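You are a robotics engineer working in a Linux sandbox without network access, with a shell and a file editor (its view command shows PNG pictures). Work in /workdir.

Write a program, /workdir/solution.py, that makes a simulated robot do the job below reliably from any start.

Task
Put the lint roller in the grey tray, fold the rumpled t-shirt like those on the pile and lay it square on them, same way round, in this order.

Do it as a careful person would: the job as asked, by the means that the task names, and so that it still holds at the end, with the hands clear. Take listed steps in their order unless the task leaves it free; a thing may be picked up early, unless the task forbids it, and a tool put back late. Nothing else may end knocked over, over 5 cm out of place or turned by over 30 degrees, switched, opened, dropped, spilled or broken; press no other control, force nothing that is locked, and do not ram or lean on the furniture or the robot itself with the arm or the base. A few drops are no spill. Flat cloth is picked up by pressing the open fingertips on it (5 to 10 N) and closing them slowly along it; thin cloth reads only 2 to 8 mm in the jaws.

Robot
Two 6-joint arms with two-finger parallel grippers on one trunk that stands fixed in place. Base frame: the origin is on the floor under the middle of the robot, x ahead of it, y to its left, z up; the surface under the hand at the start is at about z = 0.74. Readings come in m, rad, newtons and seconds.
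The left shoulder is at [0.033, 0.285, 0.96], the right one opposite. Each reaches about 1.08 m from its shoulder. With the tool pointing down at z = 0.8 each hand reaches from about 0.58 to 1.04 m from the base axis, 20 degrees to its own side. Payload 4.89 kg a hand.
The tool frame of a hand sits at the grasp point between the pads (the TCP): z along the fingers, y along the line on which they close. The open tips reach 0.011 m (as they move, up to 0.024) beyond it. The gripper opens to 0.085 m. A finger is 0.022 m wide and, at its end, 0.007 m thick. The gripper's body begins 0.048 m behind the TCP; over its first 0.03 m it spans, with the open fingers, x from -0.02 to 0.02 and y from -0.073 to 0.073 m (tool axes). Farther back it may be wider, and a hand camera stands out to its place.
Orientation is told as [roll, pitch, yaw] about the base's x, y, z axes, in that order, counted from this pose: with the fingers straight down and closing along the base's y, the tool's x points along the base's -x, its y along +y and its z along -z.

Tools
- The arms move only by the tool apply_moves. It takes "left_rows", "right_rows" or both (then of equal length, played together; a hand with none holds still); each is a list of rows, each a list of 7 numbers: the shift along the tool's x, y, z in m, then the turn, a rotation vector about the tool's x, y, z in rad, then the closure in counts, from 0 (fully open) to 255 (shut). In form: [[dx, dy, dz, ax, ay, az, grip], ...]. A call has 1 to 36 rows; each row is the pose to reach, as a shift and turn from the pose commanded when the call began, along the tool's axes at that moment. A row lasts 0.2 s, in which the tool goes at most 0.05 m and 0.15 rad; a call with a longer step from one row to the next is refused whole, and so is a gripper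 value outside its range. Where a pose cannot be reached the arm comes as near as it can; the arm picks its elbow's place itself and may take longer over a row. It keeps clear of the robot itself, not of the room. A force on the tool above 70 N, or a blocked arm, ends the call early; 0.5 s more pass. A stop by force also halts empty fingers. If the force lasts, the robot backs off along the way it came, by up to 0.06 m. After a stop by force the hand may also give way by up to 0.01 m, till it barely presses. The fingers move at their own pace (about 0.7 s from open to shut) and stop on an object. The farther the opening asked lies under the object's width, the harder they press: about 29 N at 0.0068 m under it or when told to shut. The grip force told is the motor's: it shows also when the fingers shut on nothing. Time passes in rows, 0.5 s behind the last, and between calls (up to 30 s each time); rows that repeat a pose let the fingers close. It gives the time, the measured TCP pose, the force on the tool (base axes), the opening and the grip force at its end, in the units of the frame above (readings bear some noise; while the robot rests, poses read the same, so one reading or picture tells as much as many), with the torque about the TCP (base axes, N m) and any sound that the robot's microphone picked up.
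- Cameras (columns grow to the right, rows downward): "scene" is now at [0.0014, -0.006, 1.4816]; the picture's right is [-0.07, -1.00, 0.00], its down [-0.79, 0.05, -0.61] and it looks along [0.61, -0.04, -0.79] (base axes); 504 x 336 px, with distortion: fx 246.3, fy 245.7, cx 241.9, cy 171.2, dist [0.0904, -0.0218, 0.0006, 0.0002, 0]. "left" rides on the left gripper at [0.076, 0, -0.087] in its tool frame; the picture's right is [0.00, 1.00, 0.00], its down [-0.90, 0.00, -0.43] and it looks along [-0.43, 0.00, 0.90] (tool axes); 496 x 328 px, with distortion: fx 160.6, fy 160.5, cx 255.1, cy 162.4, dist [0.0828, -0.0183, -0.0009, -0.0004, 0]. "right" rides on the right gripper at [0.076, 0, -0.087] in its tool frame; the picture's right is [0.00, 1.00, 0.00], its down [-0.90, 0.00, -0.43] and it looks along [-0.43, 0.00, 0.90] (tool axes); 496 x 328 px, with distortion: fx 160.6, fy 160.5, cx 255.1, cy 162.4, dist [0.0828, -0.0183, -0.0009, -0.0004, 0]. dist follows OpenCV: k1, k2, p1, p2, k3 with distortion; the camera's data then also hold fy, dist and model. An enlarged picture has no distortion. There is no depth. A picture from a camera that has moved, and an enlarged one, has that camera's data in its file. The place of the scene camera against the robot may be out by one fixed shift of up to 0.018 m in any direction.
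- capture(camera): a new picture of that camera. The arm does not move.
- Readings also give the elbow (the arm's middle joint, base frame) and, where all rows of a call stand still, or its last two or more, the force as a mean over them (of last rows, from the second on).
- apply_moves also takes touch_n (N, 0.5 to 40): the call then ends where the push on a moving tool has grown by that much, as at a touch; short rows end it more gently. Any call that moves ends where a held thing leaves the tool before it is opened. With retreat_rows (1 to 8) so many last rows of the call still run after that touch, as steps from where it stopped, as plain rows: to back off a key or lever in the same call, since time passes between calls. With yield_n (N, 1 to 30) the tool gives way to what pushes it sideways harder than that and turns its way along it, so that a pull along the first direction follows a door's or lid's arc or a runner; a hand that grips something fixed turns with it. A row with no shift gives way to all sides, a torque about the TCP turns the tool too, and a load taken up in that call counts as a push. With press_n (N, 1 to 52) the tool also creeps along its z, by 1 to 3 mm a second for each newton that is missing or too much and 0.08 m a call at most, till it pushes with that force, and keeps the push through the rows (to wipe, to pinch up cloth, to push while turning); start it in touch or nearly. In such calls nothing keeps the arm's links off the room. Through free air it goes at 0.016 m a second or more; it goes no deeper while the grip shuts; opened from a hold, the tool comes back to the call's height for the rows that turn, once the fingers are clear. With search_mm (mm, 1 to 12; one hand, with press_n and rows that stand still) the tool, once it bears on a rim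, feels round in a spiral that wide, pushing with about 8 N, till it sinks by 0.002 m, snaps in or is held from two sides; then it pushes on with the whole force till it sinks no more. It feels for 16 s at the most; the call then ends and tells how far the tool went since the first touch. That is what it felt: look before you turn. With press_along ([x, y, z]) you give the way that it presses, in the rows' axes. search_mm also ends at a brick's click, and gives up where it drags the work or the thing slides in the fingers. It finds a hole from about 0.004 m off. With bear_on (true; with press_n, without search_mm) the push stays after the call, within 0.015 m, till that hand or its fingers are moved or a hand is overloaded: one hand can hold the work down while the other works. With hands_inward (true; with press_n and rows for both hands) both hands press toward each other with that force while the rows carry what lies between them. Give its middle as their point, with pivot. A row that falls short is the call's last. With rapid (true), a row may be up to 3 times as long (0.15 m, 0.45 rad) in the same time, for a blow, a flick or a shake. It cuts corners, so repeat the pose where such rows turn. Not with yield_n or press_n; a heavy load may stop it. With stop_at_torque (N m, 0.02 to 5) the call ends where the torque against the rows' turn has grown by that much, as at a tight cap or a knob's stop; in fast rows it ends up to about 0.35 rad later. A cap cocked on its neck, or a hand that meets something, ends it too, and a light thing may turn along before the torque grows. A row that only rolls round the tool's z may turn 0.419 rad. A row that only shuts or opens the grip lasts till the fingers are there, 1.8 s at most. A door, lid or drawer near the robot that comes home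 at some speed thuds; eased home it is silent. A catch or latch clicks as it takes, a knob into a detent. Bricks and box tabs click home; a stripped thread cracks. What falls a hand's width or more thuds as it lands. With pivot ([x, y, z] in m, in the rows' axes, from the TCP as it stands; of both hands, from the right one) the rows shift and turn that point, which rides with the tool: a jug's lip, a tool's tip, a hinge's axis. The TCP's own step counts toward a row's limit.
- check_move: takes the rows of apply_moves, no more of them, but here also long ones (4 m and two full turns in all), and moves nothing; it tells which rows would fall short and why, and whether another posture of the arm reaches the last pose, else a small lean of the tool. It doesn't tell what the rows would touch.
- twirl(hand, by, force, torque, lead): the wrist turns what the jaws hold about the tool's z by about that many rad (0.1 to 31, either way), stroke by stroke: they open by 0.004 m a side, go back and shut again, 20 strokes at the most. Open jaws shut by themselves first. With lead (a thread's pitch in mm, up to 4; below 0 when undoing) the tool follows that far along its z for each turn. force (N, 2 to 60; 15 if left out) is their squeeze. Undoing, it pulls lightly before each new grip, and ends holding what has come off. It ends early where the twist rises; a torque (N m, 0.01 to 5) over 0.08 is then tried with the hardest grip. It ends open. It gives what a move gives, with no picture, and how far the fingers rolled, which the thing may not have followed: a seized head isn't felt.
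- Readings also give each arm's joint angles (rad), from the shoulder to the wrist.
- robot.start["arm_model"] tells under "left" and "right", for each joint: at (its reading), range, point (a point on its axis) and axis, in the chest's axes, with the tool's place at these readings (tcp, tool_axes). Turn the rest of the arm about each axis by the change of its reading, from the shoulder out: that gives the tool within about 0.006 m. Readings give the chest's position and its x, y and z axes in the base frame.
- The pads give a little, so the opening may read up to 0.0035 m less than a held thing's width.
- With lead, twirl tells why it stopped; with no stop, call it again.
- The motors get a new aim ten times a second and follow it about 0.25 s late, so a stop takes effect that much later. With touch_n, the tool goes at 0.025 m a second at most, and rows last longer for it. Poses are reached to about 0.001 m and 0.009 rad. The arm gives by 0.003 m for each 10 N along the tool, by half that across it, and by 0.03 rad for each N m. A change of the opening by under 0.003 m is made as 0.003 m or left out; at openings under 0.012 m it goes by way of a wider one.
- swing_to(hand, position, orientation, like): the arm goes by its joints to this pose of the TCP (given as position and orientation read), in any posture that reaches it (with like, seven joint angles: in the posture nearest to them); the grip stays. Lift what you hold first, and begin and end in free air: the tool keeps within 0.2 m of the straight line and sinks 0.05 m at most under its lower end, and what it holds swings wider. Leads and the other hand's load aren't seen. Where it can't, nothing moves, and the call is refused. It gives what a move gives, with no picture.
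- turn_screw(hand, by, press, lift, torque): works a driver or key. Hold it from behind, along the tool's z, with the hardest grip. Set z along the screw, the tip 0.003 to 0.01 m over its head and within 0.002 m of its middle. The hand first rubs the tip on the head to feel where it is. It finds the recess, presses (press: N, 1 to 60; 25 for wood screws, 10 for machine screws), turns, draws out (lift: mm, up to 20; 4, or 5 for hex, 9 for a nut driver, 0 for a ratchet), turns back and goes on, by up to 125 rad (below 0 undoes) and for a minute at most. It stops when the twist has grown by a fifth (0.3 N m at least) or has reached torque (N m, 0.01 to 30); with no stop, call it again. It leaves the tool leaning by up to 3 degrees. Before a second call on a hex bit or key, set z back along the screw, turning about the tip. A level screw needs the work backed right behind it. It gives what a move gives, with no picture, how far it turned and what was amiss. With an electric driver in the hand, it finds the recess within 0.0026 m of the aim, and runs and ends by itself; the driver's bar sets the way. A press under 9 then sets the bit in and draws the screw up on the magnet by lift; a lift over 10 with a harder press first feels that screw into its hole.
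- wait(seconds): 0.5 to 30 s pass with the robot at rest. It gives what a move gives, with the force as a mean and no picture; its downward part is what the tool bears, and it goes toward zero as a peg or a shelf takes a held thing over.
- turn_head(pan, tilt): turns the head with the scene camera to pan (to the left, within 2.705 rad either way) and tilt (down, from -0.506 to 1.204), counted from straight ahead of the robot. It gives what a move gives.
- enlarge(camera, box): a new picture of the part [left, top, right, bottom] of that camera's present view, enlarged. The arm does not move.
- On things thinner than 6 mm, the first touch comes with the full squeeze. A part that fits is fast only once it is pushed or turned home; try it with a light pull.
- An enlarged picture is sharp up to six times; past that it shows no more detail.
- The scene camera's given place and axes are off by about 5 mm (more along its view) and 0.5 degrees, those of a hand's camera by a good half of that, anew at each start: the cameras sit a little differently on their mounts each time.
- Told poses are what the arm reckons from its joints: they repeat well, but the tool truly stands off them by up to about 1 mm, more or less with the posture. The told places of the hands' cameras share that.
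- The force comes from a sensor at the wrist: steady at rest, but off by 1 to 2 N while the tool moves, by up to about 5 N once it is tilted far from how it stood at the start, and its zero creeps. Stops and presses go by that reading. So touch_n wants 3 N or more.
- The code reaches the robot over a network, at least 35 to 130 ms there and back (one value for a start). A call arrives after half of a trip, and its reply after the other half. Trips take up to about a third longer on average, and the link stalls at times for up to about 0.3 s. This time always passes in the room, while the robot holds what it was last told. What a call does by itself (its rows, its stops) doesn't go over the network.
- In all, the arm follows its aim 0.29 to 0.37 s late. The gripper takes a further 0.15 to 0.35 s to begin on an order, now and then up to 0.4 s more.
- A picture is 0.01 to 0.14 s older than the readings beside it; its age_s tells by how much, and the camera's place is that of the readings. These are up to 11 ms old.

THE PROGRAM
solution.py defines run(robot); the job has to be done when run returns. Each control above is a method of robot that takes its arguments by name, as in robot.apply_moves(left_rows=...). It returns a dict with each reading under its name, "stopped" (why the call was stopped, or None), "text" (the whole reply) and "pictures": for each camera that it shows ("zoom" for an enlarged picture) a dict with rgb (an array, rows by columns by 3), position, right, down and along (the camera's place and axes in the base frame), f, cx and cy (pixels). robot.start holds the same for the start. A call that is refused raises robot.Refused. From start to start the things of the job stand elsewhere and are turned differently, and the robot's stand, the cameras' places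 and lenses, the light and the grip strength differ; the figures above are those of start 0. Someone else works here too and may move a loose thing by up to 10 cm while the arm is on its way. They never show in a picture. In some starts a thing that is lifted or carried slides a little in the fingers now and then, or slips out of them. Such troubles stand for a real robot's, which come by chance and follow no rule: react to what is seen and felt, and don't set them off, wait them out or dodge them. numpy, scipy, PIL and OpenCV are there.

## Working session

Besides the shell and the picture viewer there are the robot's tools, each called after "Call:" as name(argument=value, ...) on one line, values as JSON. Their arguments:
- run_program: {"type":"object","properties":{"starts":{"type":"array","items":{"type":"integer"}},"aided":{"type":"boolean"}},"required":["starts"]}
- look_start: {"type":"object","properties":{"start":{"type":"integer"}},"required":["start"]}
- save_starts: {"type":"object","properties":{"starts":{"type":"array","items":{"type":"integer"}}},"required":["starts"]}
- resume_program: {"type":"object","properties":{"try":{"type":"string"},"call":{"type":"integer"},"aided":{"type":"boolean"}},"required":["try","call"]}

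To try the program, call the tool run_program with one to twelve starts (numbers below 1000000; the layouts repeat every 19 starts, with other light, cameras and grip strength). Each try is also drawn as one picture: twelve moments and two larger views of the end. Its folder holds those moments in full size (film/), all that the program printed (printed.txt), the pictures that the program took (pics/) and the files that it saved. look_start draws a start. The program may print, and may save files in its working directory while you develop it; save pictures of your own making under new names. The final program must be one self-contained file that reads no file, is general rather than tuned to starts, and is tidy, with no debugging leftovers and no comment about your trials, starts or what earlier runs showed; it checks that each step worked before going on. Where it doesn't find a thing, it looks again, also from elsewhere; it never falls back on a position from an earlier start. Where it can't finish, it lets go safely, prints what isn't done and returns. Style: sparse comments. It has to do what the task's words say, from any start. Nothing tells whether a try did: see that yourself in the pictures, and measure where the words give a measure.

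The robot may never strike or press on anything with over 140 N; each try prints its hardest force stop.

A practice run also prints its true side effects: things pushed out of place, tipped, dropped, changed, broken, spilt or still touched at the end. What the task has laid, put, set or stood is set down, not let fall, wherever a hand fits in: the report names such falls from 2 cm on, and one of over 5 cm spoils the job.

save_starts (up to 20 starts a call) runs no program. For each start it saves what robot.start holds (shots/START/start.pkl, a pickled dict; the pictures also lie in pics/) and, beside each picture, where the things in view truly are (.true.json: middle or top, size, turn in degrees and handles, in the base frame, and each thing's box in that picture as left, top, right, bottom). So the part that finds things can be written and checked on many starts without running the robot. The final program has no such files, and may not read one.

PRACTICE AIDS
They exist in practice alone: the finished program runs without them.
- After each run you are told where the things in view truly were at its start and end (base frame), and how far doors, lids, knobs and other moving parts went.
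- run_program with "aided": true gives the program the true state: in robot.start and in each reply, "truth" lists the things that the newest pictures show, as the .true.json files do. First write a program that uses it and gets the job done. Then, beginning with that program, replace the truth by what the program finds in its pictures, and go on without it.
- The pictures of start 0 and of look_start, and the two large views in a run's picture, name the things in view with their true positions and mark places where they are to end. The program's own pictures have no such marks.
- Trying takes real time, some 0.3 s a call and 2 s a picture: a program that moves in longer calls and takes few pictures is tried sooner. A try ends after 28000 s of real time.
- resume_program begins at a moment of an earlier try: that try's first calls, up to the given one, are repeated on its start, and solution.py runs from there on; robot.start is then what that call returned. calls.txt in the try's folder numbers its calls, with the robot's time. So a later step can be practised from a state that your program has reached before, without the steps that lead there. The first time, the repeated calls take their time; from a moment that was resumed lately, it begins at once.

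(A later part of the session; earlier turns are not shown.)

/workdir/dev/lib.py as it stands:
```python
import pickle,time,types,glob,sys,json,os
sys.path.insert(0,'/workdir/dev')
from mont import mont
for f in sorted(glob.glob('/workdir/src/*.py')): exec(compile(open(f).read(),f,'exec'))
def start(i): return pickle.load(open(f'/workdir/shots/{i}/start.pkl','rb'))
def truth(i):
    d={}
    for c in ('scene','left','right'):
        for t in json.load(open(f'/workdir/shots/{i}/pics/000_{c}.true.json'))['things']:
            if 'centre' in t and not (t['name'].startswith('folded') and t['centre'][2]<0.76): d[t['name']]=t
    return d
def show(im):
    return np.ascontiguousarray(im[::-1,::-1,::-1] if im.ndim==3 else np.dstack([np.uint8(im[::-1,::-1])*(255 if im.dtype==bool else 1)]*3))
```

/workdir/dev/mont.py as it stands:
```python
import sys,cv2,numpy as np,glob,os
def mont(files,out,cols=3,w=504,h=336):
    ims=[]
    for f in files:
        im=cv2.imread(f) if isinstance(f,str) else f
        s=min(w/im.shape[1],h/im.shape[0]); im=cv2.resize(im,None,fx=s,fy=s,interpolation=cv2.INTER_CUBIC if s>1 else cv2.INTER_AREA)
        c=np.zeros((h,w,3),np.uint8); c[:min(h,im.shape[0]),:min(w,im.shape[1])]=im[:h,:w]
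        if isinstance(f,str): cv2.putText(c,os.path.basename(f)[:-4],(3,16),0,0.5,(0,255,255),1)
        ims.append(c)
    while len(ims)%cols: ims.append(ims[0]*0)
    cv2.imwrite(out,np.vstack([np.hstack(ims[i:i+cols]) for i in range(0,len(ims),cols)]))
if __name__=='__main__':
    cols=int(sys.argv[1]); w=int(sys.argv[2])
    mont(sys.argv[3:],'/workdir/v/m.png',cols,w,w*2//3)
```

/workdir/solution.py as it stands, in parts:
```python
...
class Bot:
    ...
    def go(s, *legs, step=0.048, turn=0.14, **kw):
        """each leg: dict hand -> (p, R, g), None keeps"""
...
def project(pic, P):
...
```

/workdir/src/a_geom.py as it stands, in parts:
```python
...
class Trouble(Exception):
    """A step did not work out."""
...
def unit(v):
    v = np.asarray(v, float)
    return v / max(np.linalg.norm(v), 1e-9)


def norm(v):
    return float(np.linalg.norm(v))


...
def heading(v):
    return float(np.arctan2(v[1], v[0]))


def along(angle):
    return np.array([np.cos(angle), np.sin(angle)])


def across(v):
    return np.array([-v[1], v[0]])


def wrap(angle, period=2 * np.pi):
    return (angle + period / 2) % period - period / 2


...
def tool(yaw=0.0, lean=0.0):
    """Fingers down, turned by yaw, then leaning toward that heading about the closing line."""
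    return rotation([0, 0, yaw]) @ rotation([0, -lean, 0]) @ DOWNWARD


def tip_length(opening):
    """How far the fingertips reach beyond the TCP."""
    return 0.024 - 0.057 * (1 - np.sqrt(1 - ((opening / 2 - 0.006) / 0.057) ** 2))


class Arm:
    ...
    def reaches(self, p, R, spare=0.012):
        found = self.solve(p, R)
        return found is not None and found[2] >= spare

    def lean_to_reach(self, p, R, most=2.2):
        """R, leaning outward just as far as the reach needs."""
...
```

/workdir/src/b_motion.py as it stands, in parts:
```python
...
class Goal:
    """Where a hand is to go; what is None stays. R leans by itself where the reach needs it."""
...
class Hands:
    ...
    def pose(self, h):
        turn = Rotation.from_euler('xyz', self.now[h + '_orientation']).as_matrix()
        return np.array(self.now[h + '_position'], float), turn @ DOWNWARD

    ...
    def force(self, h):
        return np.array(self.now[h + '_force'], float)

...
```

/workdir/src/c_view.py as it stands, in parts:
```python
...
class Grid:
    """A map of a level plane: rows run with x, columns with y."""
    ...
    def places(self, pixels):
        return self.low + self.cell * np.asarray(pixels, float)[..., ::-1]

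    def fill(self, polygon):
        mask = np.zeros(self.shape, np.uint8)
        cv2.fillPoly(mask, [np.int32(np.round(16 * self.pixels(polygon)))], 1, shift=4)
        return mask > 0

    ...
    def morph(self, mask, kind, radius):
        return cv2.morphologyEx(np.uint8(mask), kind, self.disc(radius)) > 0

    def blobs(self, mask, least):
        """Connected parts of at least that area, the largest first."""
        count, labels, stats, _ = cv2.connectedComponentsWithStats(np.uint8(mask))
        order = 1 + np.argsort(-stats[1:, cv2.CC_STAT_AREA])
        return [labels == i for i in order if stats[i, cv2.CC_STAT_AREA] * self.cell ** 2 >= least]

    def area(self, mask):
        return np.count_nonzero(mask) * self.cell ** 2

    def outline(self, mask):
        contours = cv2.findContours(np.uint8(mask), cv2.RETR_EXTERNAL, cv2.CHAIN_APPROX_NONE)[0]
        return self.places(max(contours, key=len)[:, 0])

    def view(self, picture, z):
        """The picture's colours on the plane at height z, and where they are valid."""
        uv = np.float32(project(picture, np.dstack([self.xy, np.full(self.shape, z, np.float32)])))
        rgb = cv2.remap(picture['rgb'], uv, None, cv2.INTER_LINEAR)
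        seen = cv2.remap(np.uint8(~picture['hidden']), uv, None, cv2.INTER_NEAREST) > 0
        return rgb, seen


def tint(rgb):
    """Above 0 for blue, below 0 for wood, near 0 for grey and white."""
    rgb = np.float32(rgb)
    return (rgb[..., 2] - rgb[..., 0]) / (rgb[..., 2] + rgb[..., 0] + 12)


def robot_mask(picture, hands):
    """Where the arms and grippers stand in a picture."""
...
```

View /workdir/v/m.png

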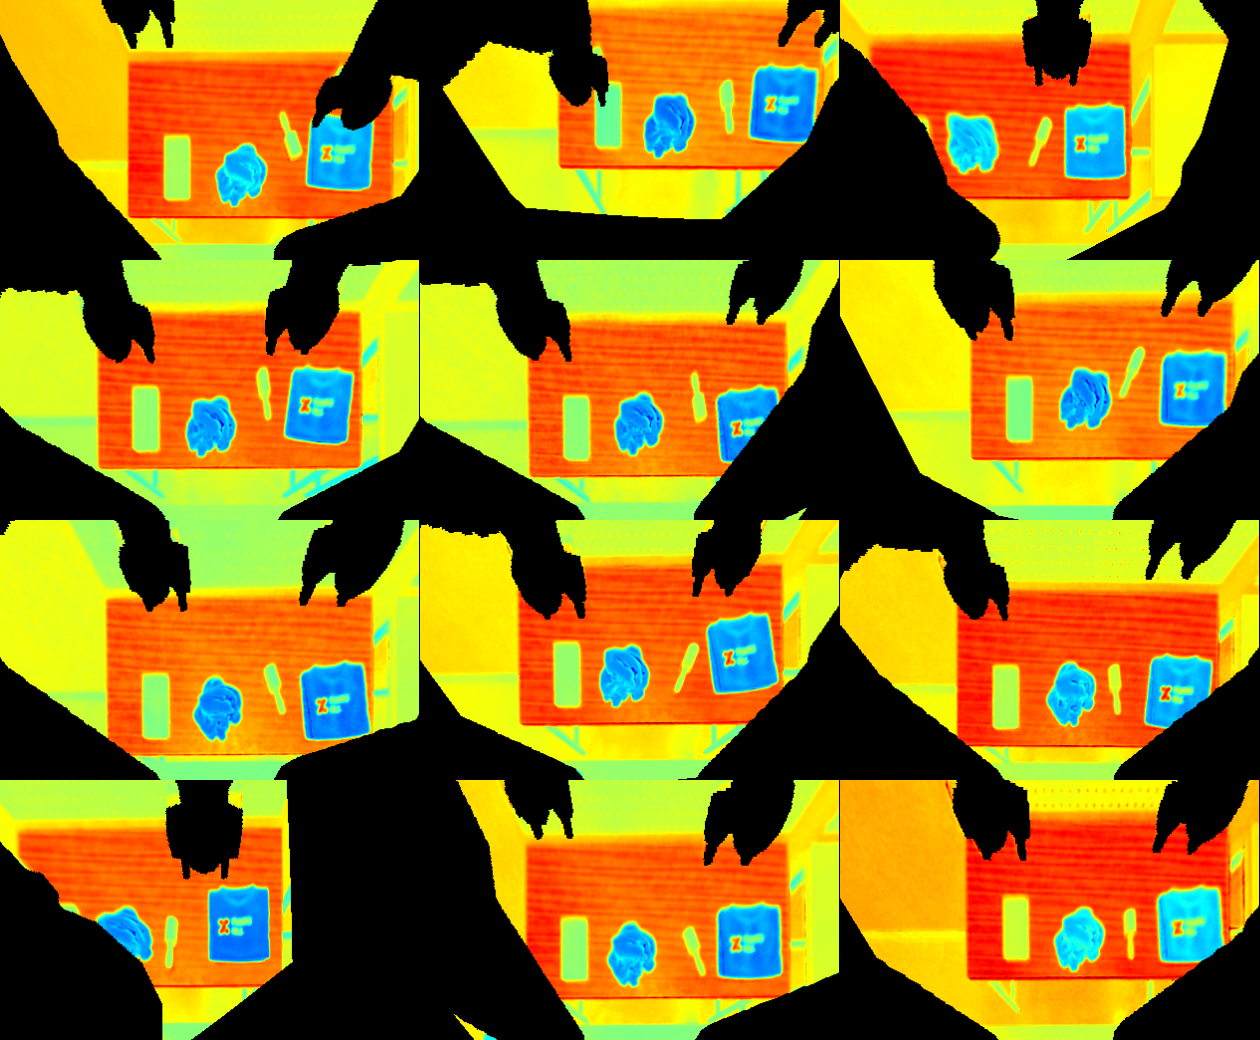

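```bash
cd /workdir; df -h . | tail -1; cat > src/d_find.py <<'EOF'


WOOD_TINT, CLOTH_TINT = -0.31, 0.26


def colour_cast(pictures):
    """How far a camera's tints are off, judged by the wooden top."""
    values = np.concatenate([tint(p['rgb'])[~p['hidden'] & (p['rgb'].max(2) > 70)] for p in pictures])
    values = values[values < -0.2]
    if len(values) < 2000:
        return 0.0
    counts, edges = np.histogram(values, np.arange(-0.5, -0.245, 0.005))
    return float(edges[np.argmax(ndimage.gaussian_filter1d(np.float32(counts), 3))] - WOOD_TINT)


class Map:
    """One or more pictures laid on a level plane; each cell is taken from the steepest view of it."""

    def __init__(self, grid, pictures, z):
        self.grid, self.z = grid, z
        self.rgb = np.zeros(grid.shape + (3,), np.uint8)
        self.tint = np.zeros(grid.shape, np.float32)
        best = np.full(grid.shape, np.inf, np.float32)
        for picture in pictures:
            rgb, seen = grid.view(picture, z)
            x, y, height = picture['position'] - at((0, 0), z)
            cost = np.float32(np.hypot(grid.xy[..., 0] - x, grid.xy[..., 1] - y) / height + picture['doubt'])
            take = seen & (cost < best)
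            best[take] = cost[take]
            self.rgb[take] = rgb[take]
            self.tint[take] = (tint(rgb) - picture['cast'])[take]
        self.seen = np.isfinite(best)
        self.wood = self.seen & (self.tint < -0.225)
        self.blue = self.seen & (self.tint > 0.12)

    def cloth(self, within=True):
        """Blue parts out to their true edges, with prints and dark folds filled in."""
        grid = self.grid
        core = grid.morph(self.blue & within, cv2.MORPH_OPEN, 0.004)
        mask = grid.morph(core, cv2.MORPH_DILATE, 0.008) & self.seen & (self.tint > -0.06) & within
        return ndimage.binary_fill_holes(mask)


class Box:
    """A rectangle on a plane; its length runs along the heading yaw."""

    def __init__(self, centre, length, width, yaw):
        self.centre, self.length, self.width, self.yaw = np.array(centre, float), length, width, yaw

    @classmethod
    def around(cls, points):
        centre, (a, b), angle = cv2.minAreaRect(np.float32(points))
        yaw = np.radians(angle) + (0 if a >= b else np.pi / 2)
        return cls(centre, max(a, b), min(a, b), wrap(yaw, np.pi))

    def place(self, ahead, left):
        return self.centre + ahead * along(self.yaw) + left * across(along(self.yaw))

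    def local(self, points):
        return (np.asarray(points) - self.centre) @ np.array([along(self.yaw), across(along(self.yaw))]).T

    def corners(self, margin=0.0):
        a, b = self.length / 2 + margin, self.width / 2 + margin
        return np.array([self.place(a, b), self.place(a, -b), self.place(-a, -b), self.place(-a, b)])


def find_table(top):
    """Near, far, right and left bounds of the wooden top."""
    grid = top.grid
    parts = grid.blobs(grid.morph(top.wood, cv2.MORPH_OPEN, 0.012), 0.03)
    if not parts:
        return None
    wood = np.any(parts, 0)
    rows = np.flatnonzero(wood.sum(1) * grid.cell > 0.3)
    columns = np.flatnonzero(wood.sum(0) * grid.cell > 0.15)
    if not len(rows) or not len(columns):
        return None
    (near, right), (far, left) = grid.places([[columns[0], rows[0]], [columns[-1], rows[-1]]])
    return near, far, right, left


def grey_things(top, table):
    grid = top.grid
    cloth = grid.morph(top.cloth(), cv2.MORPH_DILATE, 0.006)
    mask = top.seen & (top.tint > -0.17) & ~cloth & table
    return grid.blobs(ndimage.binary_fill_holes(grid.morph(mask, cv2.MORPH_OPEN, 0.005)), 0.003)


def whole(top, mask):
    """Nothing of the thing can be hidden or out of the picture."""
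    return bool(top.seen[top.grid.morph(mask, cv2.MORPH_DILATE, 0.008)].all())


def find_tray(top, table):
    for mask in grey_things(top, table):
        box = Box.around(top.grid.outline(mask))
        if 0.24 < box.length < 0.4 and 0.09 < box.width < 0.2 and whole(top, mask):
            return box
    return None


def find_roller(top, table):
    """A box whose heading points from the handle to the roll."""
    grid = top.grid
    for mask in grey_things(top, table):
        points = grid.xy[mask].astype(float)
        middle = points.mean(0)
        axis = np.linalg.svd(points - middle, full_matrices=False)[2][0]
        for _ in range(2):
            s = (points - middle) @ axis
            low, high = s.min(), s.max()
            ends = [points[abs(s - low - part * (high - low)) < 0.02] for part in (0.2, 0.75)]
            if min(map(len, ends)) == 0:
                break
            if len(ends[0]) > len(ends[1]):
                axis = -axis
        else:
            handle, roll = (end.mean(0) for end in ends)
            width = len(ends[1]) * grid.cell ** 2 / 0.04
            if 0.17 < high - low < 0.28 and 0.035 < width < 0.08 and whole(top, mask):
                axis = unit(roll - handle)
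                s = (points - handle) @ axis
                return Box(handle + axis * (s.min() + s.max()) / 2, np.ptp(s), width, heading(axis))
    return None


def fit_box(points, yaw):
    """The rectangle that the middle parts of an outline's four sides follow."""
    box = Box.around(points)
    if abs(wrap(box.yaw - yaw, np.pi)) > np.pi / 4:
        box = Box(box.centre, box.width, box.length, box.yaw + np.pi / 2)
    box.yaw = yaw + wrap(box.yaw - yaw, np.pi)
    for _ in range(3):
        a, b = box.local(points).T
        sides = [(a, b, abs(b) < 0.42 * box.width, 1), (b, a, abs(a) < 0.42 * box.length, -1)]
        edges, turns = [], []
        for depth, run, middle, sense in sides:
            for sign in (1, -1):
                on = middle & (sign * depth > 0)
                if on.sum() < 10:
                    return box
                edges.append(np.mean(depth[on]))
                turns.append((-sense * np.polyfit(run[on], depth[on], 1)[0], np.ptp(run[on]) ** 3))
        turn = np.average([t for t, _ in turns], weights=[w for _, w in turns])
        box = Box(box.place((edges[0] + edges[1]) / 2, (edges[2] + edges[3]) / 2),
                  edges[0] - edges[1], edges[2] - edges[3], box.yaw + turn)
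    return box


def find_pile(top, table):
    """The blue thing with the squarest outline."""
    found = []
    for mask in top.grid.blobs(top.cloth(table), 0.06):
        box = Box.around(top.grid.outline(mask))
        found.append((top.grid.area(mask) / (box.length * box.width), mask))
    if not found:
        return None
    fullness, mask = max(found, key=lambda item: item[0])
    return mask if fullness > 0.8 else None
EOF
cat > src/e_job.py <<'EOF'


# ---------------------------------------------------------------- the job

class Job:
    def __init__(self, robot):
        self.robot = robot
        self.hands = Hands(robot)
        self.go = self.hands.go
        self.z = 0.74
        self.level = {h: self.z for h in HANDS}
        self.cast = {}
        self.first = [self.label(camera, robot.start['pictures'][camera]) for camera in HANDS + ('scene',)]

    # ---- looking

    def label(self, camera, picture):
        picture = dict(picture, rgb=np.ascontiguousarray(picture['rgb'], np.uint8),
                       position=np.array(picture['position'], float), doubt=float(camera == 'scene'))
        picture['hidden'] = robot_mask(picture, self.hands)
        if camera not in self.cast:
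            self.cast[camera] = colour_cast([picture])
        picture['cast'] = self.cast[camera]
        return picture

    def picture(self, camera):
        return self.label(camera, self.robot.capture(camera=camera)['pictures'][camera])

    def enlarged(self, camera, picture, points):
        """A sharper picture of the part of the view that holds these points."""
        height, width = picture['rgb'].shape[:2]
        uv = project(picture, points)
        low = np.clip(uv.min(0) - 3, 0, (width - 30, height - 20))
        high = np.clip(uv.max(0) + 3, low + (30, 20), (width, height))
        reply = self.robot.enlarge(camera=camera, box=[int(v) for v in (*low, *high)])
        return self.label(camera, reply['pictures']['zoom'])

    def over(self, h, xy, height):
        """A goal from which the hand's camera looks down on that place, as nearly as the arm reaches."""
        p = at(xy, self.z + height)
        arm = self.hands.arm[h]
        p[0] = max(p[0], 0.36)
        for _ in range(40):
            if arm.lean_to_reach(p, tool(), 0.25) is not None:
                break
            p[:2] += 0.02 * unit(arm.base[:2] - p[:2])
        return Goal(p, tool(), OPEN)

    def on_table(self, grid, margin=0.012):
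        near, far, right, left = self.table
        return grid.fill([(near + margin, right + margin), (far - margin, right + margin),
                          (far - margin, left - margin), (near + margin, left - margin)])

    def survey(self):
        room = Grid((0.1, -1.3), (1.5, 1.3), 0.006)
        self.table = find_table(Map(room, self.first, self.z))
        for pan in (0.0, 0.6, -0.6):
            if self.table is None:
                self.robot.turn_head(pan=pan, tilt=0.85)
                self.table = find_table(Map(room, [self.picture('scene')], self.z))
        if self.table is None:
            raise Trouble('the table is not in sight')
        near, far, right, left = self.table
        for shift in (0.0, 0.1, -0.08):
            self.go(Leg(left=self.over('left', (near + 0.27 + shift, left - 0.3), 0.42),
                        right=self.over('right', (near + 0.33 + shift, right + 0.3), 0.45), pace=FAST))
            self.cast = {'scene': self.cast['scene']}
            pictures = [self.picture(h) for h in HANDS]
            seen = find_table(Map(room, pictures, self.z))
            if seen is None:
                continue
            self.table = (seen[0], far, seen[2], seen[3])
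            self.grid = Grid((seen[0] - 0.15, seen[2] - 0.03), (far, seen[3] + 0.03), 0.003)
            top = Map(self.grid, pictures, self.z + 0.03)
            table = self.on_table(self.grid)
            self.tray, pile = find_tray(top, table), find_pile(top, table)
            save('survey', top.rgb) #D
            if self.tray is not None and pile is not None:
                self.pile = Box.around(self.grid.outline(pile))
                return pictures
        raise Trouble('the tray or the pile is not in sight')

    def feel(self, spots):
        """Heights of the surfaces under these places, by a light touch of the shut fingers."""
        hands, heights = self.hands, {}
        self.go(Leg({h: Goal(at(xy, z + 0.1), tool(), SHUT) for h, (xy, z) in spots.items()}, FAST),
                Leg({h: Goal(at(xy, z + 0.04)) for h, (xy, z) in spots.items()}))
        for h, (xy, z) in spots.items():
            idle = hands.force(h)[2]
            if not self.go(Leg({h: Goal(at(xy, z - 0.01))}, 0.003), touch_n=5):
                raise Trouble('no surface was felt')
            p, R = hands.pose(h)
            heights[h] = p[2] - fingertip_depth(R, SHUT)
            note('felt', h, heights[h], hands.force(h)[2] - idle) #D
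        self.go(Leg({h: Goal(at(xy, z + 0.15)) for h, (xy, z) in spots.items()}, FAST))
        return heights

    def measure_pile(self):
        spot = self.pile.place(-0.1, 0)
        bare = self.tray.place(-0.05, 0.12)
        heights = self.feel({'left': (bare, self.z), 'right': (spot, self.z + 0.045)})
        self.z, self.pile_z = heights['left'], heights['right']
        self.go(Leg(left=self.over('left', self.tray.place(0.02, 0), 0.33),
                    right=self.over('right', self.pile.place(0.01, 0), 0.42), pace=FAST))
        picture = self.picture('right')
        sharp = self.enlarged('right', picture, [at(c, self.pile_z) for c in self.pile.corners(0.04)])
        grid = Grid(self.pile.centre - 0.3, self.pile.centre + 0.3, 0.002)
        top = Map(grid, [sharp], self.pile_z - 0.004)
        mask = find_pile(top, grid.fill(self.pile.corners(0.04)))
        save('pile', top.rgb) #D
        if mask is None:
            raise Trouble('the pile is not in sight')
        self.pile = fit_box(grid.outline(mask), self.pile.yaw)
        note('pile', self.pile.centre, self.pile.length, self.pile.width, np.degrees(self.pile.yaw), self.pile_z, whole(top, mask)) #D

    # ---- the roller and the tray

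    def locate(self, finder, pictures, z):
        return finder(Map(self.grid, pictures, z), self.on_table(self.grid))

    def search(self, finder, z, near):
        """Look for a thing from where the hands are, then from other places."""
        x, y = near
        for offset in (None, (0.0, 0.42), (0.1, 0.5), (-0.1, 0.36), (0.22, 0.45)):
            if offset is not None:
                middle = np.clip(y, self.table[2] + 0.4, self.table[3] - 0.4)
                self.go(Leg({h: self.over(h, (x + offset[0], middle + 0.22 * SIDE[h]), offset[1]) for h in HANDS}, FAST))
            pictures = [self.picture(h) for h in HANDS]
            pictures.sort(key=lambda picture: norm(picture['position'][:2] - near))
            for views in ([pictures[0]], [pictures[1]], pictures):
                found = self.locate(finder, views, z)
                if found is not None:
                    return found
        return None

    def roller_plan(self, roller, hands=HANDS):
        """The hand, grip and laying pose with the least lean; by way of the table's middle if need be."""
        grip = at(roller.place(-HANDLE, 0), self.z + ROLL)
        between = Box(((self.tray.centre[0] + roller.centre[0]) / 2, roller.centre[1]), 0, 0, 0)
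        options = []
        for h in hands:
            arm = self.hands.arm[h]
            for lean in np.arange(0, 0.61, 0.05):
                for flip in (0, np.pi):
                    yaw = wrap(roller.yaw + flip)
                    for sign in (1, -1):
                        R = tool(yaw, sign * lean)
                        if abs(yaw) > 2.2 or not all(arm.reaches(grip + dz * UP, R) for dz in (0, 0.1)):
                            continue
                        for ahead in (0, np.pi):
                            turn = wrap(self.tray.yaw + ahead - roller.yaw)
                            spot = at(self.tray.centre - HANDLE * along(roller.yaw + turn), self.z + ROLL + TRAY_FLOOR)
                            laid = tool(yaw + turn, sign * lean)
                            if abs(yaw + turn) < 2.9 and all(arm.reaches(spot + dz * UP, laid) for dz in (0, 0.1)):
                                options.append((lean + 0.2 * abs(turn) + 0.1 * abs(yaw), h, grip, R, spot, laid))
        return min(options, key=lambda option: option[0])[1:] if options else None

    def rest(self, h):
        """A place out of the other hand's way."""
        y = (self.table[3] - 0.1, self.table[2] + 0.15)[h == 'right']
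        y = max(y, 0.45) if h == 'left' else min(y, -0.45)
        return self.over(h, (0.45, y), 0.4)

    def stow_roller(self):
        hands = self.hands
        near = (self.tray.centre + 2 * self.pile.centre) / 3
        for _ in range(6):
            roller = self.search(find_roller, self.z + ROLL, near)
            if roller is None:
                raise Trouble('the lint roller is not in sight')
            near = roller.centre
            plan = self.roller_plan(roller)
            if plan is None:
                raise Trouble('the lint roller is out of reach')
            h = plan[0]
            self.go(Leg({h: Goal(plan[2] + 0.16 * UP, plan[3], OPEN), OTHER[h]: self.rest(OTHER[h])}, FAST))
            closer = self.locate(find_roller, [self.picture(h)], self.z + ROLL)
            note('roller', roller.centre, np.degrees(roller.yaw), closer and (closer.centre, np.degrees(closer.yaw), closer.length, closer.width)) #D
            plan = self.roller_plan(closer or roller, [h])
            if plan is None:
                continue
            _, grip, R, spot, laid = plan
            self.go(Leg({h: Goal(grip + 0.07 * UP, R, 0.06)}), Leg({h: Goal(grip + 0.003 * UP)}, 0.03))
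            self.go(Leg({h: Goal(opening=SHUT)}))
            note('roller gap', hands.gap(h)) #D
            self.go(Leg({h: Goal(grip + 0.2 * UP)}))
            self.go(Leg({h: Goal(at(spot, self.z + 0.23), laid)}), Leg({h: Goal(spot + 0.012 * UP)}))
            self.go(Leg({h: Goal(spot)}, 0.003), touch_n=4)
            self.go(Leg({h: Goal(opening=0.05)}), Leg({h: Goal(spot + 0.15 * UP)}))
            self.go(Leg({h: self.rest(h)}, FAST))
            return

    def slide_tray(self, shift):
        """Take the tray by its left wall and slide it along the table."""
        hands = self.hands
        self.go(Leg(left=self.over('left', self.tray.place(0.02, 0), 0.3), pace=FAST))
        self.tray = self.search(find_tray, self.z + TRAY_RIM, self.tray.centre) or self.tray
        note('tray', self.tray.centre, self.tray.length, self.tray.width, np.degrees(self.tray.yaw)) #D
        grip = at(self.tray.place(0, self.tray.width / 2 - 0.005), self.z + 0.036)
        self.go(Leg(left=Goal(grip + 0.08 * UP, tool(self.tray.yaw), 0.03), pace=FAST))
        self.go(Leg(left=Goal(grip), pace=0.03), Leg(left=Goal(opening=SHUT)))
        note('tray gap', hands.gap('left')) #D
        self.go(Leg(left=Goal(grip + at(shift, 0)), pace=0.02), Leg(left=Goal(opening=0.03)),
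                Leg(left=Goal(grip + at(shift, 0.12))))
        self.tray.centre += shift


ROLL, HANDLE, TRAY_FLOOR, TRAY_RIM = 0.0255, 0.04, 0.004, 0.028


def fingertip_depth(R, opening):
    """How far below the TCP the fingertips' lowest edge lies."""
    return -tip_length(opening) * R[2, 2] + 0.011 * abs(R[2, 0])
EOF
cat > dev/harness.py <<'EOF'
import time as _time, pickle as _pickle, traceback as _tb
_T0 = _time.time()
_LOG = open('log.txt', 'a')
_STATE = {'n': 0, 'truth': None}
def _fmt(v):
    if isinstance(v, (float, np.floating)): return '%.4g' % v if abs(v) > 10 else '%.3f' % v
    if isinstance(v, (np.ndarray, tuple, list)): return '[' + ' '.join(_fmt(x) for x in v) + ']'
    if isinstance(v, dict): return '{' + ', '.join(f'{k}:{_fmt(x)}' for k, x in v.items()) + '}'
    return str(v)
def note(*a): _LOG.write('# ' + ' '.join(_fmt(x) for x in a) + '\n'); _LOG.flush()
def save(name, im, flip=True):
    im = np.dstack([np.uint8(im) * 255] * 3) if im.ndim == 2 else im
    cv2.imwrite('d%03d_%s.png' % (_STATE['n'], name), np.ascontiguousarray(im[::-1, ::-1, ::-1] if flip else im[:, :, ::-1]))
def true_shirt(): return _STATE['truth']
def keep(name, obj): _pickle.dump(obj, open('k%03d_%s.pkl' % (_STATE['n'], name), 'wb'))
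class Proxy:
    def __init__(s, robot):
        s._r = robot; s.start = robot.start; s.Refused = robot.Refused; s._f = open('replies.pkl', 'ab'); s._store('start', {}, robot.start)
    def _store(s, name, kw, o):
        for t in o.get('truth') or []:
            if t['name'] == 'blue work t-shirt': _STATE['truth'] = t
        d = dict(o)
        d['pictures'] = {c: dict(p, rgb=cv2.imencode('.png', np.asarray(p['rgb'], np.uint8), [cv2.IMWRITE_PNG_COMPRESSION, 1])[1]) for c, p in (o.get('pictures') or {}).items()}
        _pickle.dump((_STATE['n'], name, kw, d), s._f); s._f.flush()
    def __getattr__(s, name):
        f = getattr(s._r, name)
        def call(**kw):
            _STATE['n'] += 1
            try: o = f(**kw)
            except Exception as e:
                note('REFUSED', name, e); raise
            s._store(name, kw, o)
            if 'left_position' in o:
                rows = len(kw.get('left_rows') or kw.get('right_rows') or [])
                _LOG.write('%d %s%s r%.0f t%.1f %s %s\n' % (_STATE['n'], name[:5], rows, _time.time() - _T0, o['clock'], ' '.join('%s%s F%s o%.1f' % (h[0].upper(), _fmt(o[h + '_position']), _fmt([str(x) for x in o[h + '_force']]), 1000 * o[h + '_opening']) for h in HANDS if h + '_rows' in kw), (o['stopped'] or '')[:100]))
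                for l in o['text'].split('\n'):
                    if (':' not in l[:26] and 'allow a turn' not in l and not l.startswith('stopped')) or 'sound' in l: _LOG.write('   !! ' + l[:200] + '\n')
                _LOG.flush()
            return o
        return call
_run = run
def run(robot):
    try: _run(Proxy(robot))
    except Exception:
        note('CRASH', _tb.format_exc())
    note('end real', _time.time() - _T0, 'cpu', _time.process_time())
EOF
cat > dev/build.py <<'EOF'
import sys,glob
src=''.join(open(f).read() for f in sorted(glob.glob('/workdir/src/*.py')))
if len(sys.argv)>1 and sys.argv[1]=='final':
    src=''.join(l for l in src.splitlines(True) if not l.rstrip().endswith('#D'))
else:
    for f in sys.argv[1:]: src+='\n'+open(f).read()
    src+='\n'+open('/workdir/dev/harness.py').read()
compile(src,'solution.py','exec')
open('/workdir/solution.py','w').write(src)
EOF
cat >> dev/lib.py <<'EOF'
def note(*a): print('#',*[np.round(x,3) if isinstance(x,(float,np.ndarray,np.floating)) else x for x in a])
def save(*a,**k): pass
def keep(*a,**k): pass
def replies(d):
    out=[]
    with open(d+'/replies.pkl','rb') as f:
        while True:
            try: out.append(pickle.load(f))
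            except Exception: break
    return out
def pics_of(d, want=None):
    """labelled pictures of a run: list of (n, camera, picture, reading, truth)"""
    R=replies(d); st=R[0][3]; H=Hands(types.SimpleNamespace(start=st)); cast={}; out=[]
    for n,name,kw,o in R:
        if 'left_position' in o: H.now=o
        for c,p in o['pictures'].items():
            cam=kw.get('camera',c)
            if want is not None and n not in want and n>0: continue
            p=dict(p,rgb=cv2.imdecode(p['rgb'],1),doubt=float(cam=='scene')); p['hidden']=robot_mask(p,H)
            if cam not in cast: cast[cam]=colour_cast([p])
            p['cast']=cast[cam]
            t=[t for t in o.get('truth') or [] if t['name']=='blue work t-shirt']
            out.append((n,cam,p,H.now,t[0] if t else None))
    return out
EOF
cat > dev/e4.py <<'EOF'
def run(robot):
    job = Job(robot)
    job.survey()
    note('table', job.table, 'tray', job.tray.centre, job.tray.length, job.tray.width, 'cast', job.cast)
    job.measure_pile()
    job.stow_roller()
    job.slide_tray(np.array([0, 0.16]))
    job.go(Leg(left=job.over('left', job.tray.place(0.02, 0), 0.3), pace=FAST))
    job.picture('left')
EOF
python3 dev/build.py dev/e4.py
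cat > dev/t4.py <<'EOF'
exec(open('/workdir/dev/lib.py').read())
for i in range(19):
    s=start(i); J=Job(types.SimpleNamespace(start=s)); T=truth(i)
    room = Grid((0.1, -1.3), (1.5, 1.3), 0.006)
    t=time.process_time(); J.table=find_table(Map(room,J.first,0.74)); t=time.process_time()-t
    c=T['grey tray']['centre']
    J.tray=Box(c[:2],0.3,0.12,0); r=T['lint roller']; pl=J.roller_plan(Box(r['centre'][:2],0.217,0.05,np.radians(r['yaw'])))
    print(i,np.round(np.array(J.table)-np.array(c)[[0,0,1,1]],3),{k:round(v,3) for k,v in J.cast.items()},round(t,2), pl and (pl[0],np.round(pl[2][:,2],2),np.round(pl[4][:,2],2)))
EOF
python3 dev/t4.py
```

```text
/dev/vda        252G  1.5G   80G   2% /
0 [-0.225  0.573 -1.056  0.258] {'left': -0.025, 'right': -0.015, 'scene': -0.025} 0.03 ('right', array([ 0.,  0., -1.]), array([ 0.,  0., -1.]))
1 [-0.223  0.593 -1.066  0.254] {'left': 0.0, 'right': 0.035, 'scene': 0.03} 0.03 ('right', array([ 0.,  0., -1.]), array([ 0.,  0., -1.]))
2 [-0.223  0.557 -1.052  0.244] {'left': -0.04, 'right': -0.005, 'scene': -0.045} 0.03 ('left', array([ 0.,  0., -1.]), array([ 0.,  0., -1.]))
3 [-0.221  0.547 -1.05   0.252] {'left': -0.055, 'right': 0.01, 'scene': -0.015} 0.02 ('left', array([ 0.,  0., -1.]), array([ 0.,  0., -1.]))
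4 [-0.219  0.555 -1.054  0.248] {'left': -0.025, 'right': -0.035, 'scene': -0.005} 0.03 ('right', array([ 0.,  0., -1.]), array([ 0.,  0., -1.]))
5 [-0.217  0.563 -1.062  0.258] {'left': 0.0, 'right': -0.01, 'scene': 0.005} 0.04 ('right', array([ 0.,  0., -1.]), array([ 0.,  0., -1.]))
6 [-0.209  0.541 -1.054  0.242] {'left': -0.01, 'right': 0.01, 'scene': 0.01} 0.03 ('left', array([ 0.,  0., -1.]), array([ 0.,  0., -1.]))
7 [-0.215  0.589 -1.062  0.252] {'left': -0.04, 'right': -0.045, 'scene': -0.025} 0.03 ('left', array([ 0.,  0., -1.]), array([ 0.,  0., -1.]))
8 [-0.217  0.557 -1.064  0.256] {'left': -0.02, 'right': 0.005, 'scene': -0.045} 0.03 ('left', array([ 0.,  0., -1.]), array([ 0.,  0., -1.]))
9 [-0.221  0.577 -1.06   0.248] {'left': -0.01, 'right': 0.01, 'scene': 0.005} 0.02 ('left', array([ 0.,  0., -1.]), array([ 0.,  0., -1.]))
10 [-0.219  0.567 -1.054  0.242] {'left': -0.005, 'right': -0.02, 'scene': -0.005} 0.03 ('left', array([ 0.,  0., -1.]), array([ 0.,  0., -1.]))
11 [-0.223  0.569 -1.05   0.252] {'left': -0.03, 'right': 0.005, 'scene': -0.07} 0.03 ('right', array([ 0.,  0., -1.]), array([ 0.,  0., -1.]))
12 [-0.221  0.583 -0.842  0.274] {'left': -0.02, 'right': 0.005, 'scene': -0.045} 0.03 ('right', array([ 0.,  0., -1.]), array([ 0.,  0., -1.]))
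13 [-0.217  0.557 -1.05   0.264] {'left': -0.04, 'right': -0.005, 'scene': -0.01} 0.03 ('left', array([ 0.,  0., -1.]), array([ 0.,  0., -1.]))
14 [-0.213  0.567 -1.052  0.262] {'left': -0.005, 'right': -0.045, 'scene': -0.015} 0.03 ('right', array([ 0.,  0., -1.]), array([ 0.,  0., -1.]))
15 [-0.219  0.585 -1.066  0.26 ] {'left': -0.02, 'right': -0.01, 'scene': 0.005} 0.03 ('left', array([ 0.,  0., -1.]), array([ 0.,  0., -1.]))
16 [-0.225  0.573 -1.054  0.254] {'left': -0.015, 'right': -0.025, 'scene': 0.035} 0.03 ('left', array([ 0.,  0., -1.]), array([ 0.,  0., -1.]))
17 [-0.221  0.547 -1.058  0.256] {'left': -0.025, 'right': -0.045, 'scene': -0.015} 0.02 ('left', array([ 0.,  0., -1.]), array([ 0.,  0., -1.]))
18 [-0.223  0.575 -1.054  0.242] {'left': -0.06, 'right': 0.0, 'scene': -0.06} 0.03 ('left', array([ 0.29,  0.07, -0.96]), array([ 0.3 ,  0.  , -0.96]))
```

Call:
run_program(starts=[0,1,2,6,9,15], aided=true)

```text
start 0: the program ran to its end; ended at 12 s after 12 calls; force stops 0; side effects: none; picture: runs/005_start0/film.png
truly, at the start (base frame, m): lint roller middle [0.689, -0.331, 0.766], turned -161.0 degrees; grey tray top [0.535, 0.2, 0.744], turned 0.0 degrees; blue work t-shirt middle [0.496, -0.105, 0.781], its own corners (two of the hem, then the upper outer ends) [[0.36, -0.061, 0.742], [0.496, -0.086, 0.741], [0.41, -0.182, 0.743], [0.426, -0.026, 0.741]], the middle of its top edge [0.636, -0.114, 0.749], 13% lying open; grey tray middle [0.535, 0.2, 0.755], turned 0.0 degrees; folded blue t-shirt middle [0.617, -0.577, 0.769], turned -92.0 degrees; folded blue t-shirt middle [0.634, -0.576, 0.749], turned -95.0 degrees
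truly, at the end (base frame, m): lint roller middle [0.689, -0.331, 0.766], turned -161.0 degrees; grey tray top [0.535, 0.2, 0.744], turned 0.0 degrees; blue work t-shirt middle [0.496, -0.105, 0.781], its own corners (two of the hem, then the upper outer ends) [[0.36, -0.061, 0.742], [0.496, -0.086, 0.741], [0.41, -0.182, 0.743], [0.426, -0.026, 0.741]], the middle of its top edge [0.636, -0.114, 0.749], 13% lying open; grey tray middle [0.535, 0.2, 0.755], turned 0.0 degrees; folded blue t-shirt middle [0.617, -0.577, 0.769], turned -92.0 degrees; folded blue t-shirt middle [0.634, -0.576, 0.749], turned -95.0 degrees

start 1: the program ran to its end; ended at 19 s after 21 calls; force stops 0; side effects: none; picture: runs/005_start1/film.png
truly, at the start (base frame, m): lint roller middle [0.811, -0.42, 0.766], turned 7.0 degrees; grey tray top [0.785, 0.15, 0.744], turned 0.0 degrees; blue work t-shirt middle [0.728, -0.142, 0.781], its own corners (two of the hem, then the upper outer ends) [[0.601, -0.076, 0.742], [0.731, -0.124, 0.741], [0.63, -0.203, 0.743], [0.673, -0.052, 0.741]], the middle of its top edge [0.865, -0.174, 0.749], 13% lying open; grey tray middle [0.785, 0.15, 0.755], turned 0.0 degrees
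truly, at the end (base frame, m): lint roller middle [0.811, -0.42, 0.766], turned 7.0 degrees; grey tray top [0.785, 0.15, 0.744], turned 0.0 degrees; blue work t-shirt middle [0.728, -0.142, 0.781], its own corners (two of the hem, then the upper outer ends) [[0.601, -0.076, 0.742], [0.731, -0.124, 0.741], [0.63, -0.203, 0.743], [0.673, -0.052, 0.741]], the middle of its top edge [0.865, -0.174, 0.749], 13% lying open; folded blue t-shirt middle [0.852, -0.692, 0.769], turned -92.0 degrees; folded blue t-shirt middle [0.869, -0.691, 0.749], turned -95.0 degrees

start 2: the program ran to its end; ended at 12 s after 12 calls; force stops 0; side effects: none; picture: runs/005_start2/film.png
truly, at the start (base frame, m): lint roller middle [0.65, 0.101, 0.766], turned -21.0 degrees; grey tray top [0.635, 0.7, 0.744], turned 0.0 degrees; blue work t-shirt middle [0.643, 0.406, 0.781], its own corners (two of the hem, then the upper outer ends) [[0.533, 0.496, 0.742], [0.65, 0.423, 0.741], [0.535, 0.366, 0.743], [0.608, 0.504, 0.741]], the middle of its top edge [0.77, 0.346, 0.749], 13% lying open; folded blue t-shirt middle [0.672, -0.168, 0.769], turned -88.0 degrees; folded blue t-shirt middle [0.689, -0.162, 0.749], turned -91.0 degrees; grey tray middle [0.635, 0.7, 0.755], turned 0.0 degrees
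truly, at the end (base frame, m): lint roller middle [0.65, 0.101, 0.766], turned -21.0 degrees; grey tray top [0.635, 0.7, 0.744], turned 0.0 degrees; blue work t-shirt middle [0.643, 0.406, 0.781], its own corners (two of the hem, then the upper outer ends) [[0.533, 0.496, 0.742], [0.65, 0.423, 0.741], [0.535, 0.366, 0.743], [0.608, 0.504, 0.741]], the middle of its top edge [0.77, 0.346, 0.749], 13% lying open; grey tray middle [0.635, 0.7, 0.755], turned 0.0 degrees; folded blue t-shirt middle [0.672, -0.168, 0.769], turned -88.0 degrees; folded blue t-shirt middle [0.689, -0.162, 0.749], turned -91.0 degrees

start 6: the program ran to its end; ended at 12 s after 12 calls; force stops 0; side effects: none; picture: runs/005_start6/film.png
truly, at the start (base frame, m): lint roller middle [0.5, -0.269, 0.766], turned 17.0 degrees; grey tray top [0.435, 0.3, 0.744], turned 0.0 degrees; blue work t-shirt middle [0.417, 0.005, 0.781], its own corners (two of the hem, then the upper outer ends) [[0.275, -0.008, 0.742], [0.41, 0.022, 0.741], [0.369, -0.099, 0.743], [0.322, 0.051, 0.741]], the middle of its top edge [0.549, 0.053, 0.749], 13% lying open; grey tray middle [0.435, 0.3, 0.755], turned 0.0 degrees
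truly, at the end (base frame, m): lint roller middle [0.5, -0.269, 0.766], turned 17.0 degrees; grey tray top [0.435, 0.3, 0.744], turned 0.0 degrees; blue work t-shirt middle [0.417, 0.005, 0.781], its own corners (two of the hem, then the upper outer ends) [[0.275, -0.008, 0.742], [0.41, 0.022, 0.741], [0.369, -0.099, 0.743], [0.322, 0.051, 0.741]], the middle of its top edge [0.549, 0.053, 0.749], 13% lying open; grey tray middle [0.435, 0.3, 0.755], turned 0.0 degrees; folded blue t-shirt middle [0.456, -0.548, 0.769], turned -83.0 degrees; folded blue t-shirt middle [0.471, -0.535, 0.749], turned -86.0 degrees

start 9: the program ran to its end; ended at 13 s after 15 calls; force stops 0; side effects: none; picture: runs/005_start9/film.png
truly, at the start (base frame, m): lint roller middle [0.542, 0.239, 0.766], turned -5.0 degrees; grey tray top [0.585, 0.75, 0.744], turned 0.0 degrees; blue work t-shirt middle [0.565, 0.439, 0.781], its own corners (two of the hem, then the upper outer ends) [[0.425, 0.468, 0.742], [0.563, 0.458, 0.741], [0.488, 0.353, 0.743], [0.488, 0.51, 0.741]], the middle of its top edge [0.705, 0.445, 0.749], 13% lying open; folded blue t-shirt middle [0.645, -0.085, 0.769], turned -88.0 degrees; folded blue t-shirt middle [0.662, -0.079, 0.749], turned -91.0 degrees; grey tray middle [0.585, 0.75, 0.755], turned 0.0 degrees
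truly, at the end (base frame, m): lint roller middle [0.542, 0.239, 0.766], turned -5.0 degrees; grey tray top [0.585, 0.75, 0.744], turned 0.0 degrees; blue work t-shirt middle [0.565, 0.439, 0.781], its own corners (two of the hem, then the upper outer ends) [[0.425, 0.468, 0.742], [0.563, 0.458, 0.741], [0.488, 0.353, 0.743], [0.488, 0.51, 0.741]], the middle of its top edge [0.705, 0.445, 0.749], 13% lying open; folded blue t-shirt middle [0.645, -0.085, 0.769], turned -88.0 degrees; folded blue t-shirt middle [0.662, -0.079, 0.749], turned -91.0 degrees

start 15: the program ran to its end; ended at 11 s after 12 calls; force stops 0; side effects: none; picture: runs/005_start15/film.png
truly, at the start (base frame, m): lint roller middle [0.696, -0.122, 0.766], turned 18.0 degrees; grey tray top [0.685, 0.45, 0.744], turned 0.0 degrees; blue work t-shirt middle [0.692, 0.06, 0.781], its own corners (two of the hem, then the upper outer ends) [[0.553, 0.092, 0.742], [0.691, 0.079, 0.741], [0.612, -0.024, 0.743], [0.616, 0.133, 0.741]], the middle of its top edge [0.832, 0.063, 0.749], 13% lying open; grey tray middle [0.685, 0.45, 0.755], turned 0.0 degrees
truly, at the end (base frame, m): lint roller middle [0.696, -0.122, 0.766], turned 18.0 degrees; grey tray top [0.685, 0.45, 0.744], turned 0.0 degrees; blue work t-shirt middle [0.692, 0.06, 0.781], its own corners (two of the hem, then the upper outer ends) [[0.553, 0.092, 0.742], [0.691, 0.079, 0.741], [0.612, -0.024, 0.743], [0.616, 0.133, 0.741]], the middle of its top edge [0.832, 0.063, 0.749], 13% lying open; grey tray middle [0.685, 0.45, 0.755], turned 0.0 degrees; folded blue t-shirt middle [0.778, -0.379, 0.769], turned -94.0 degrees; folded blue t-shirt middle [0.795, -0.382, 0.749], turned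 -97.0 degrees
```

```bash
cd /workdir; cat > dev/show.sh <<'EOF'
#!/bin/bash
# show.sh RUN pattern : logs of a batch
cd /workdir; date
for d in $(ls -d runs/$1*); do echo "== $d"; grep -E "${2:-^#|!!}" $d/log.txt | cut -c1-${3:-200}; done
EOF
dev/show.sh 005; cat runs/005_start0/log.txt | grep -v '^#'; python3 dev/mont.py 3 500 runs/005_start{0,1,9}/d*survey.png runs/005_start{0,1,9}/d*pile.png
```

```text
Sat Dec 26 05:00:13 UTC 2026
== runs/005_start0
# table [0.340 1.108 -0.850 0.446] tray [0.536 0.192] 0.297 0.135 cast {scene:-0.025, left:-0.020, right:-0.005}
# felt left 0.740 -0.100
# felt right 0.778 0.700
# pile [0.608 -0.581] 0.337 0.273 -1.968 0.778 True
# CRASH Traceback (most recent call last):
# end real 21.83 cpu 1.066
== runs/005_start1
# table [0.562 1.378 -0.904 0.392] tray [0.778 0.127] 0.300 0.159 cast {scene:0.030, left:0.015, right:0.035}
# felt left 0.741 0.200
# felt right 0.779 1.000
# pile [0.864 -0.691] 0.292 0.273 -2.130 0.779 False
# CRASH Traceback (most recent call last):
# end real 35.08 cpu 1.495
== runs/005_start15
# table [0.496 1.270 -0.592 0.698] tray [0.688 0.443] 0.300 0.138 cast {scene:0.005, left:-0.025, right:-0.010}
# felt left 0.740 1.200
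# felt right 0.779 0.600
# pile [0.767 -0.376] 0.334 0.271 -4.653 0.779 True
# CRASH Traceback (most recent call last):
# end real 20.76 cpu 1.078
== runs/005_start2
# table [0.448 1.192 -0.352 0.944] tray [0.634 0.693] 0.300 0.129 cast {scene:-0.045, left:-0.040, right:-0.010}
# felt left 0.742 1.400
# felt right 0.779 0.200
# pile [0.673 -0.168] 0.324 0.274 1.426 0.779 True
# CRASH Traceback (most recent call last):
# end real 20.78 cpu 1.103
== runs/005_start6
# table [0.256 0.976 -0.754 0.542] tray [0.440 0.296] 0.297 0.126 cast {scene:0.010, left:-0.010, right:0.020}
# felt left 0.740 1.400
# felt right 0.777 3.700
# pile [0.442 -0.551] 0.339 0.275 6.273 0.777 True
# CRASH Traceback (most recent call last):
# end real 22.58 cpu 1.099
== runs/005_start9
# table [0.394 1.162 -0.298 0.992] tray [0.589 0.745] 0.300 0.129 cast {scene:0.005, left:-0.020, right:0.000}
# felt left 0.741 0.700
# felt right 0.779 -0.400
# pile [0.635 -0.084] 0.339 0.274 1.519 0.779 True
# CRASH Traceback (most recent call last):
# end real 24.49 cpu 1.167
1 apply3 r2 t1.5 L[0.581 0.158 1.160] F[-0.2 0.3 -0.2] o85.2 R[0.639 -0.556 1.189] F[0.1 -0.2 -0.5] o85.2 
4 apply5 r6 t3.6 L[0.487 0.312 0.781] F[0.3 -0.2 0.7] o0.0 R[0.513 -0.577 0.826] F[0.7 0.1 0.6] o0.0 
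5 apply17 r9 t5.8 L[0.487 0.312 0.764] F[-0.2 -0.2 0.6] o0.0 stopped in row 8 (left hand): the force on the tool changed by as much as was asked; the commanded p
6 apply17 r14 t8.6 R[0.513 -0.577 0.802] F[0.2 -0.4 1.3] o0.0 stopped in row 11 (right hand): the force on the tool changed by as much as was asked; the commanded
7 apply2 r16 t9.9 L[0.486 0.313 0.890] F[0.0 0.0 0.1] o0.0 R[0.512 -0.577 0.935] F[-0.3 -0.3 -0.7] o0.0 
8 apply2 r18 t11.7 L[0.557 0.192 1.070] F[0.4 0.0 -0.1] o85.2 R[0.622 -0.581 1.160] F[0.3 -0.2 0.0] o85.2 
  File "solution.py", line 786, in run
    try: _run(Proxy(robot))
         ~~~~^^^^^^^^^^^^^^
  File "solution.py", line 739, in run
    job.stow_roller()
    ~~~~~~~~~~~~~~~^^
  File "solution.py", line 695, in stow_roller
    self.go(Leg({h: Goal(plan[2] + 0.16 * UP, plan[3], OPEN), OTHER[h]: self.rest(OTHER[h])}, FAST))
    ~~~~~~~^^^^^^^^^^^^^^^^^^^^^^^^^^^^^^^^^^^^^^^^^^^^^^^^^^^^^^^^^^^^^^^^^^^^^^^^^^^^^^^^^^^^^^^^^
  File "solution.py", line 216, in go
    rows, wanted = self.plan(legs)
                   ~~~~~~~~~^^^^^^
  File "solution.py", line 197, in plan
    wanted = wanted0 @ rotation(part * rotvec(wanted0.T @ end[h][1]))
                                       ~~~~~~^^^^^^^^^^^^^^^^^^^^^^^
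  File "solution.py", line 55, in rotvec
    return Rotation.from_matrix(matrix).as_rotvec()
           ~~~~~~~~~~~~~~~~~~~~^^^^^^^^
  File "scipy/spatial/transform/_rotation.pyx", line 1128, in scipy.spatial.transform._rotation.Rotation.from_matrix
ValueError: Expected `matrix` to have shape (3, 3) or (N, 3, 3), got (3,)
```

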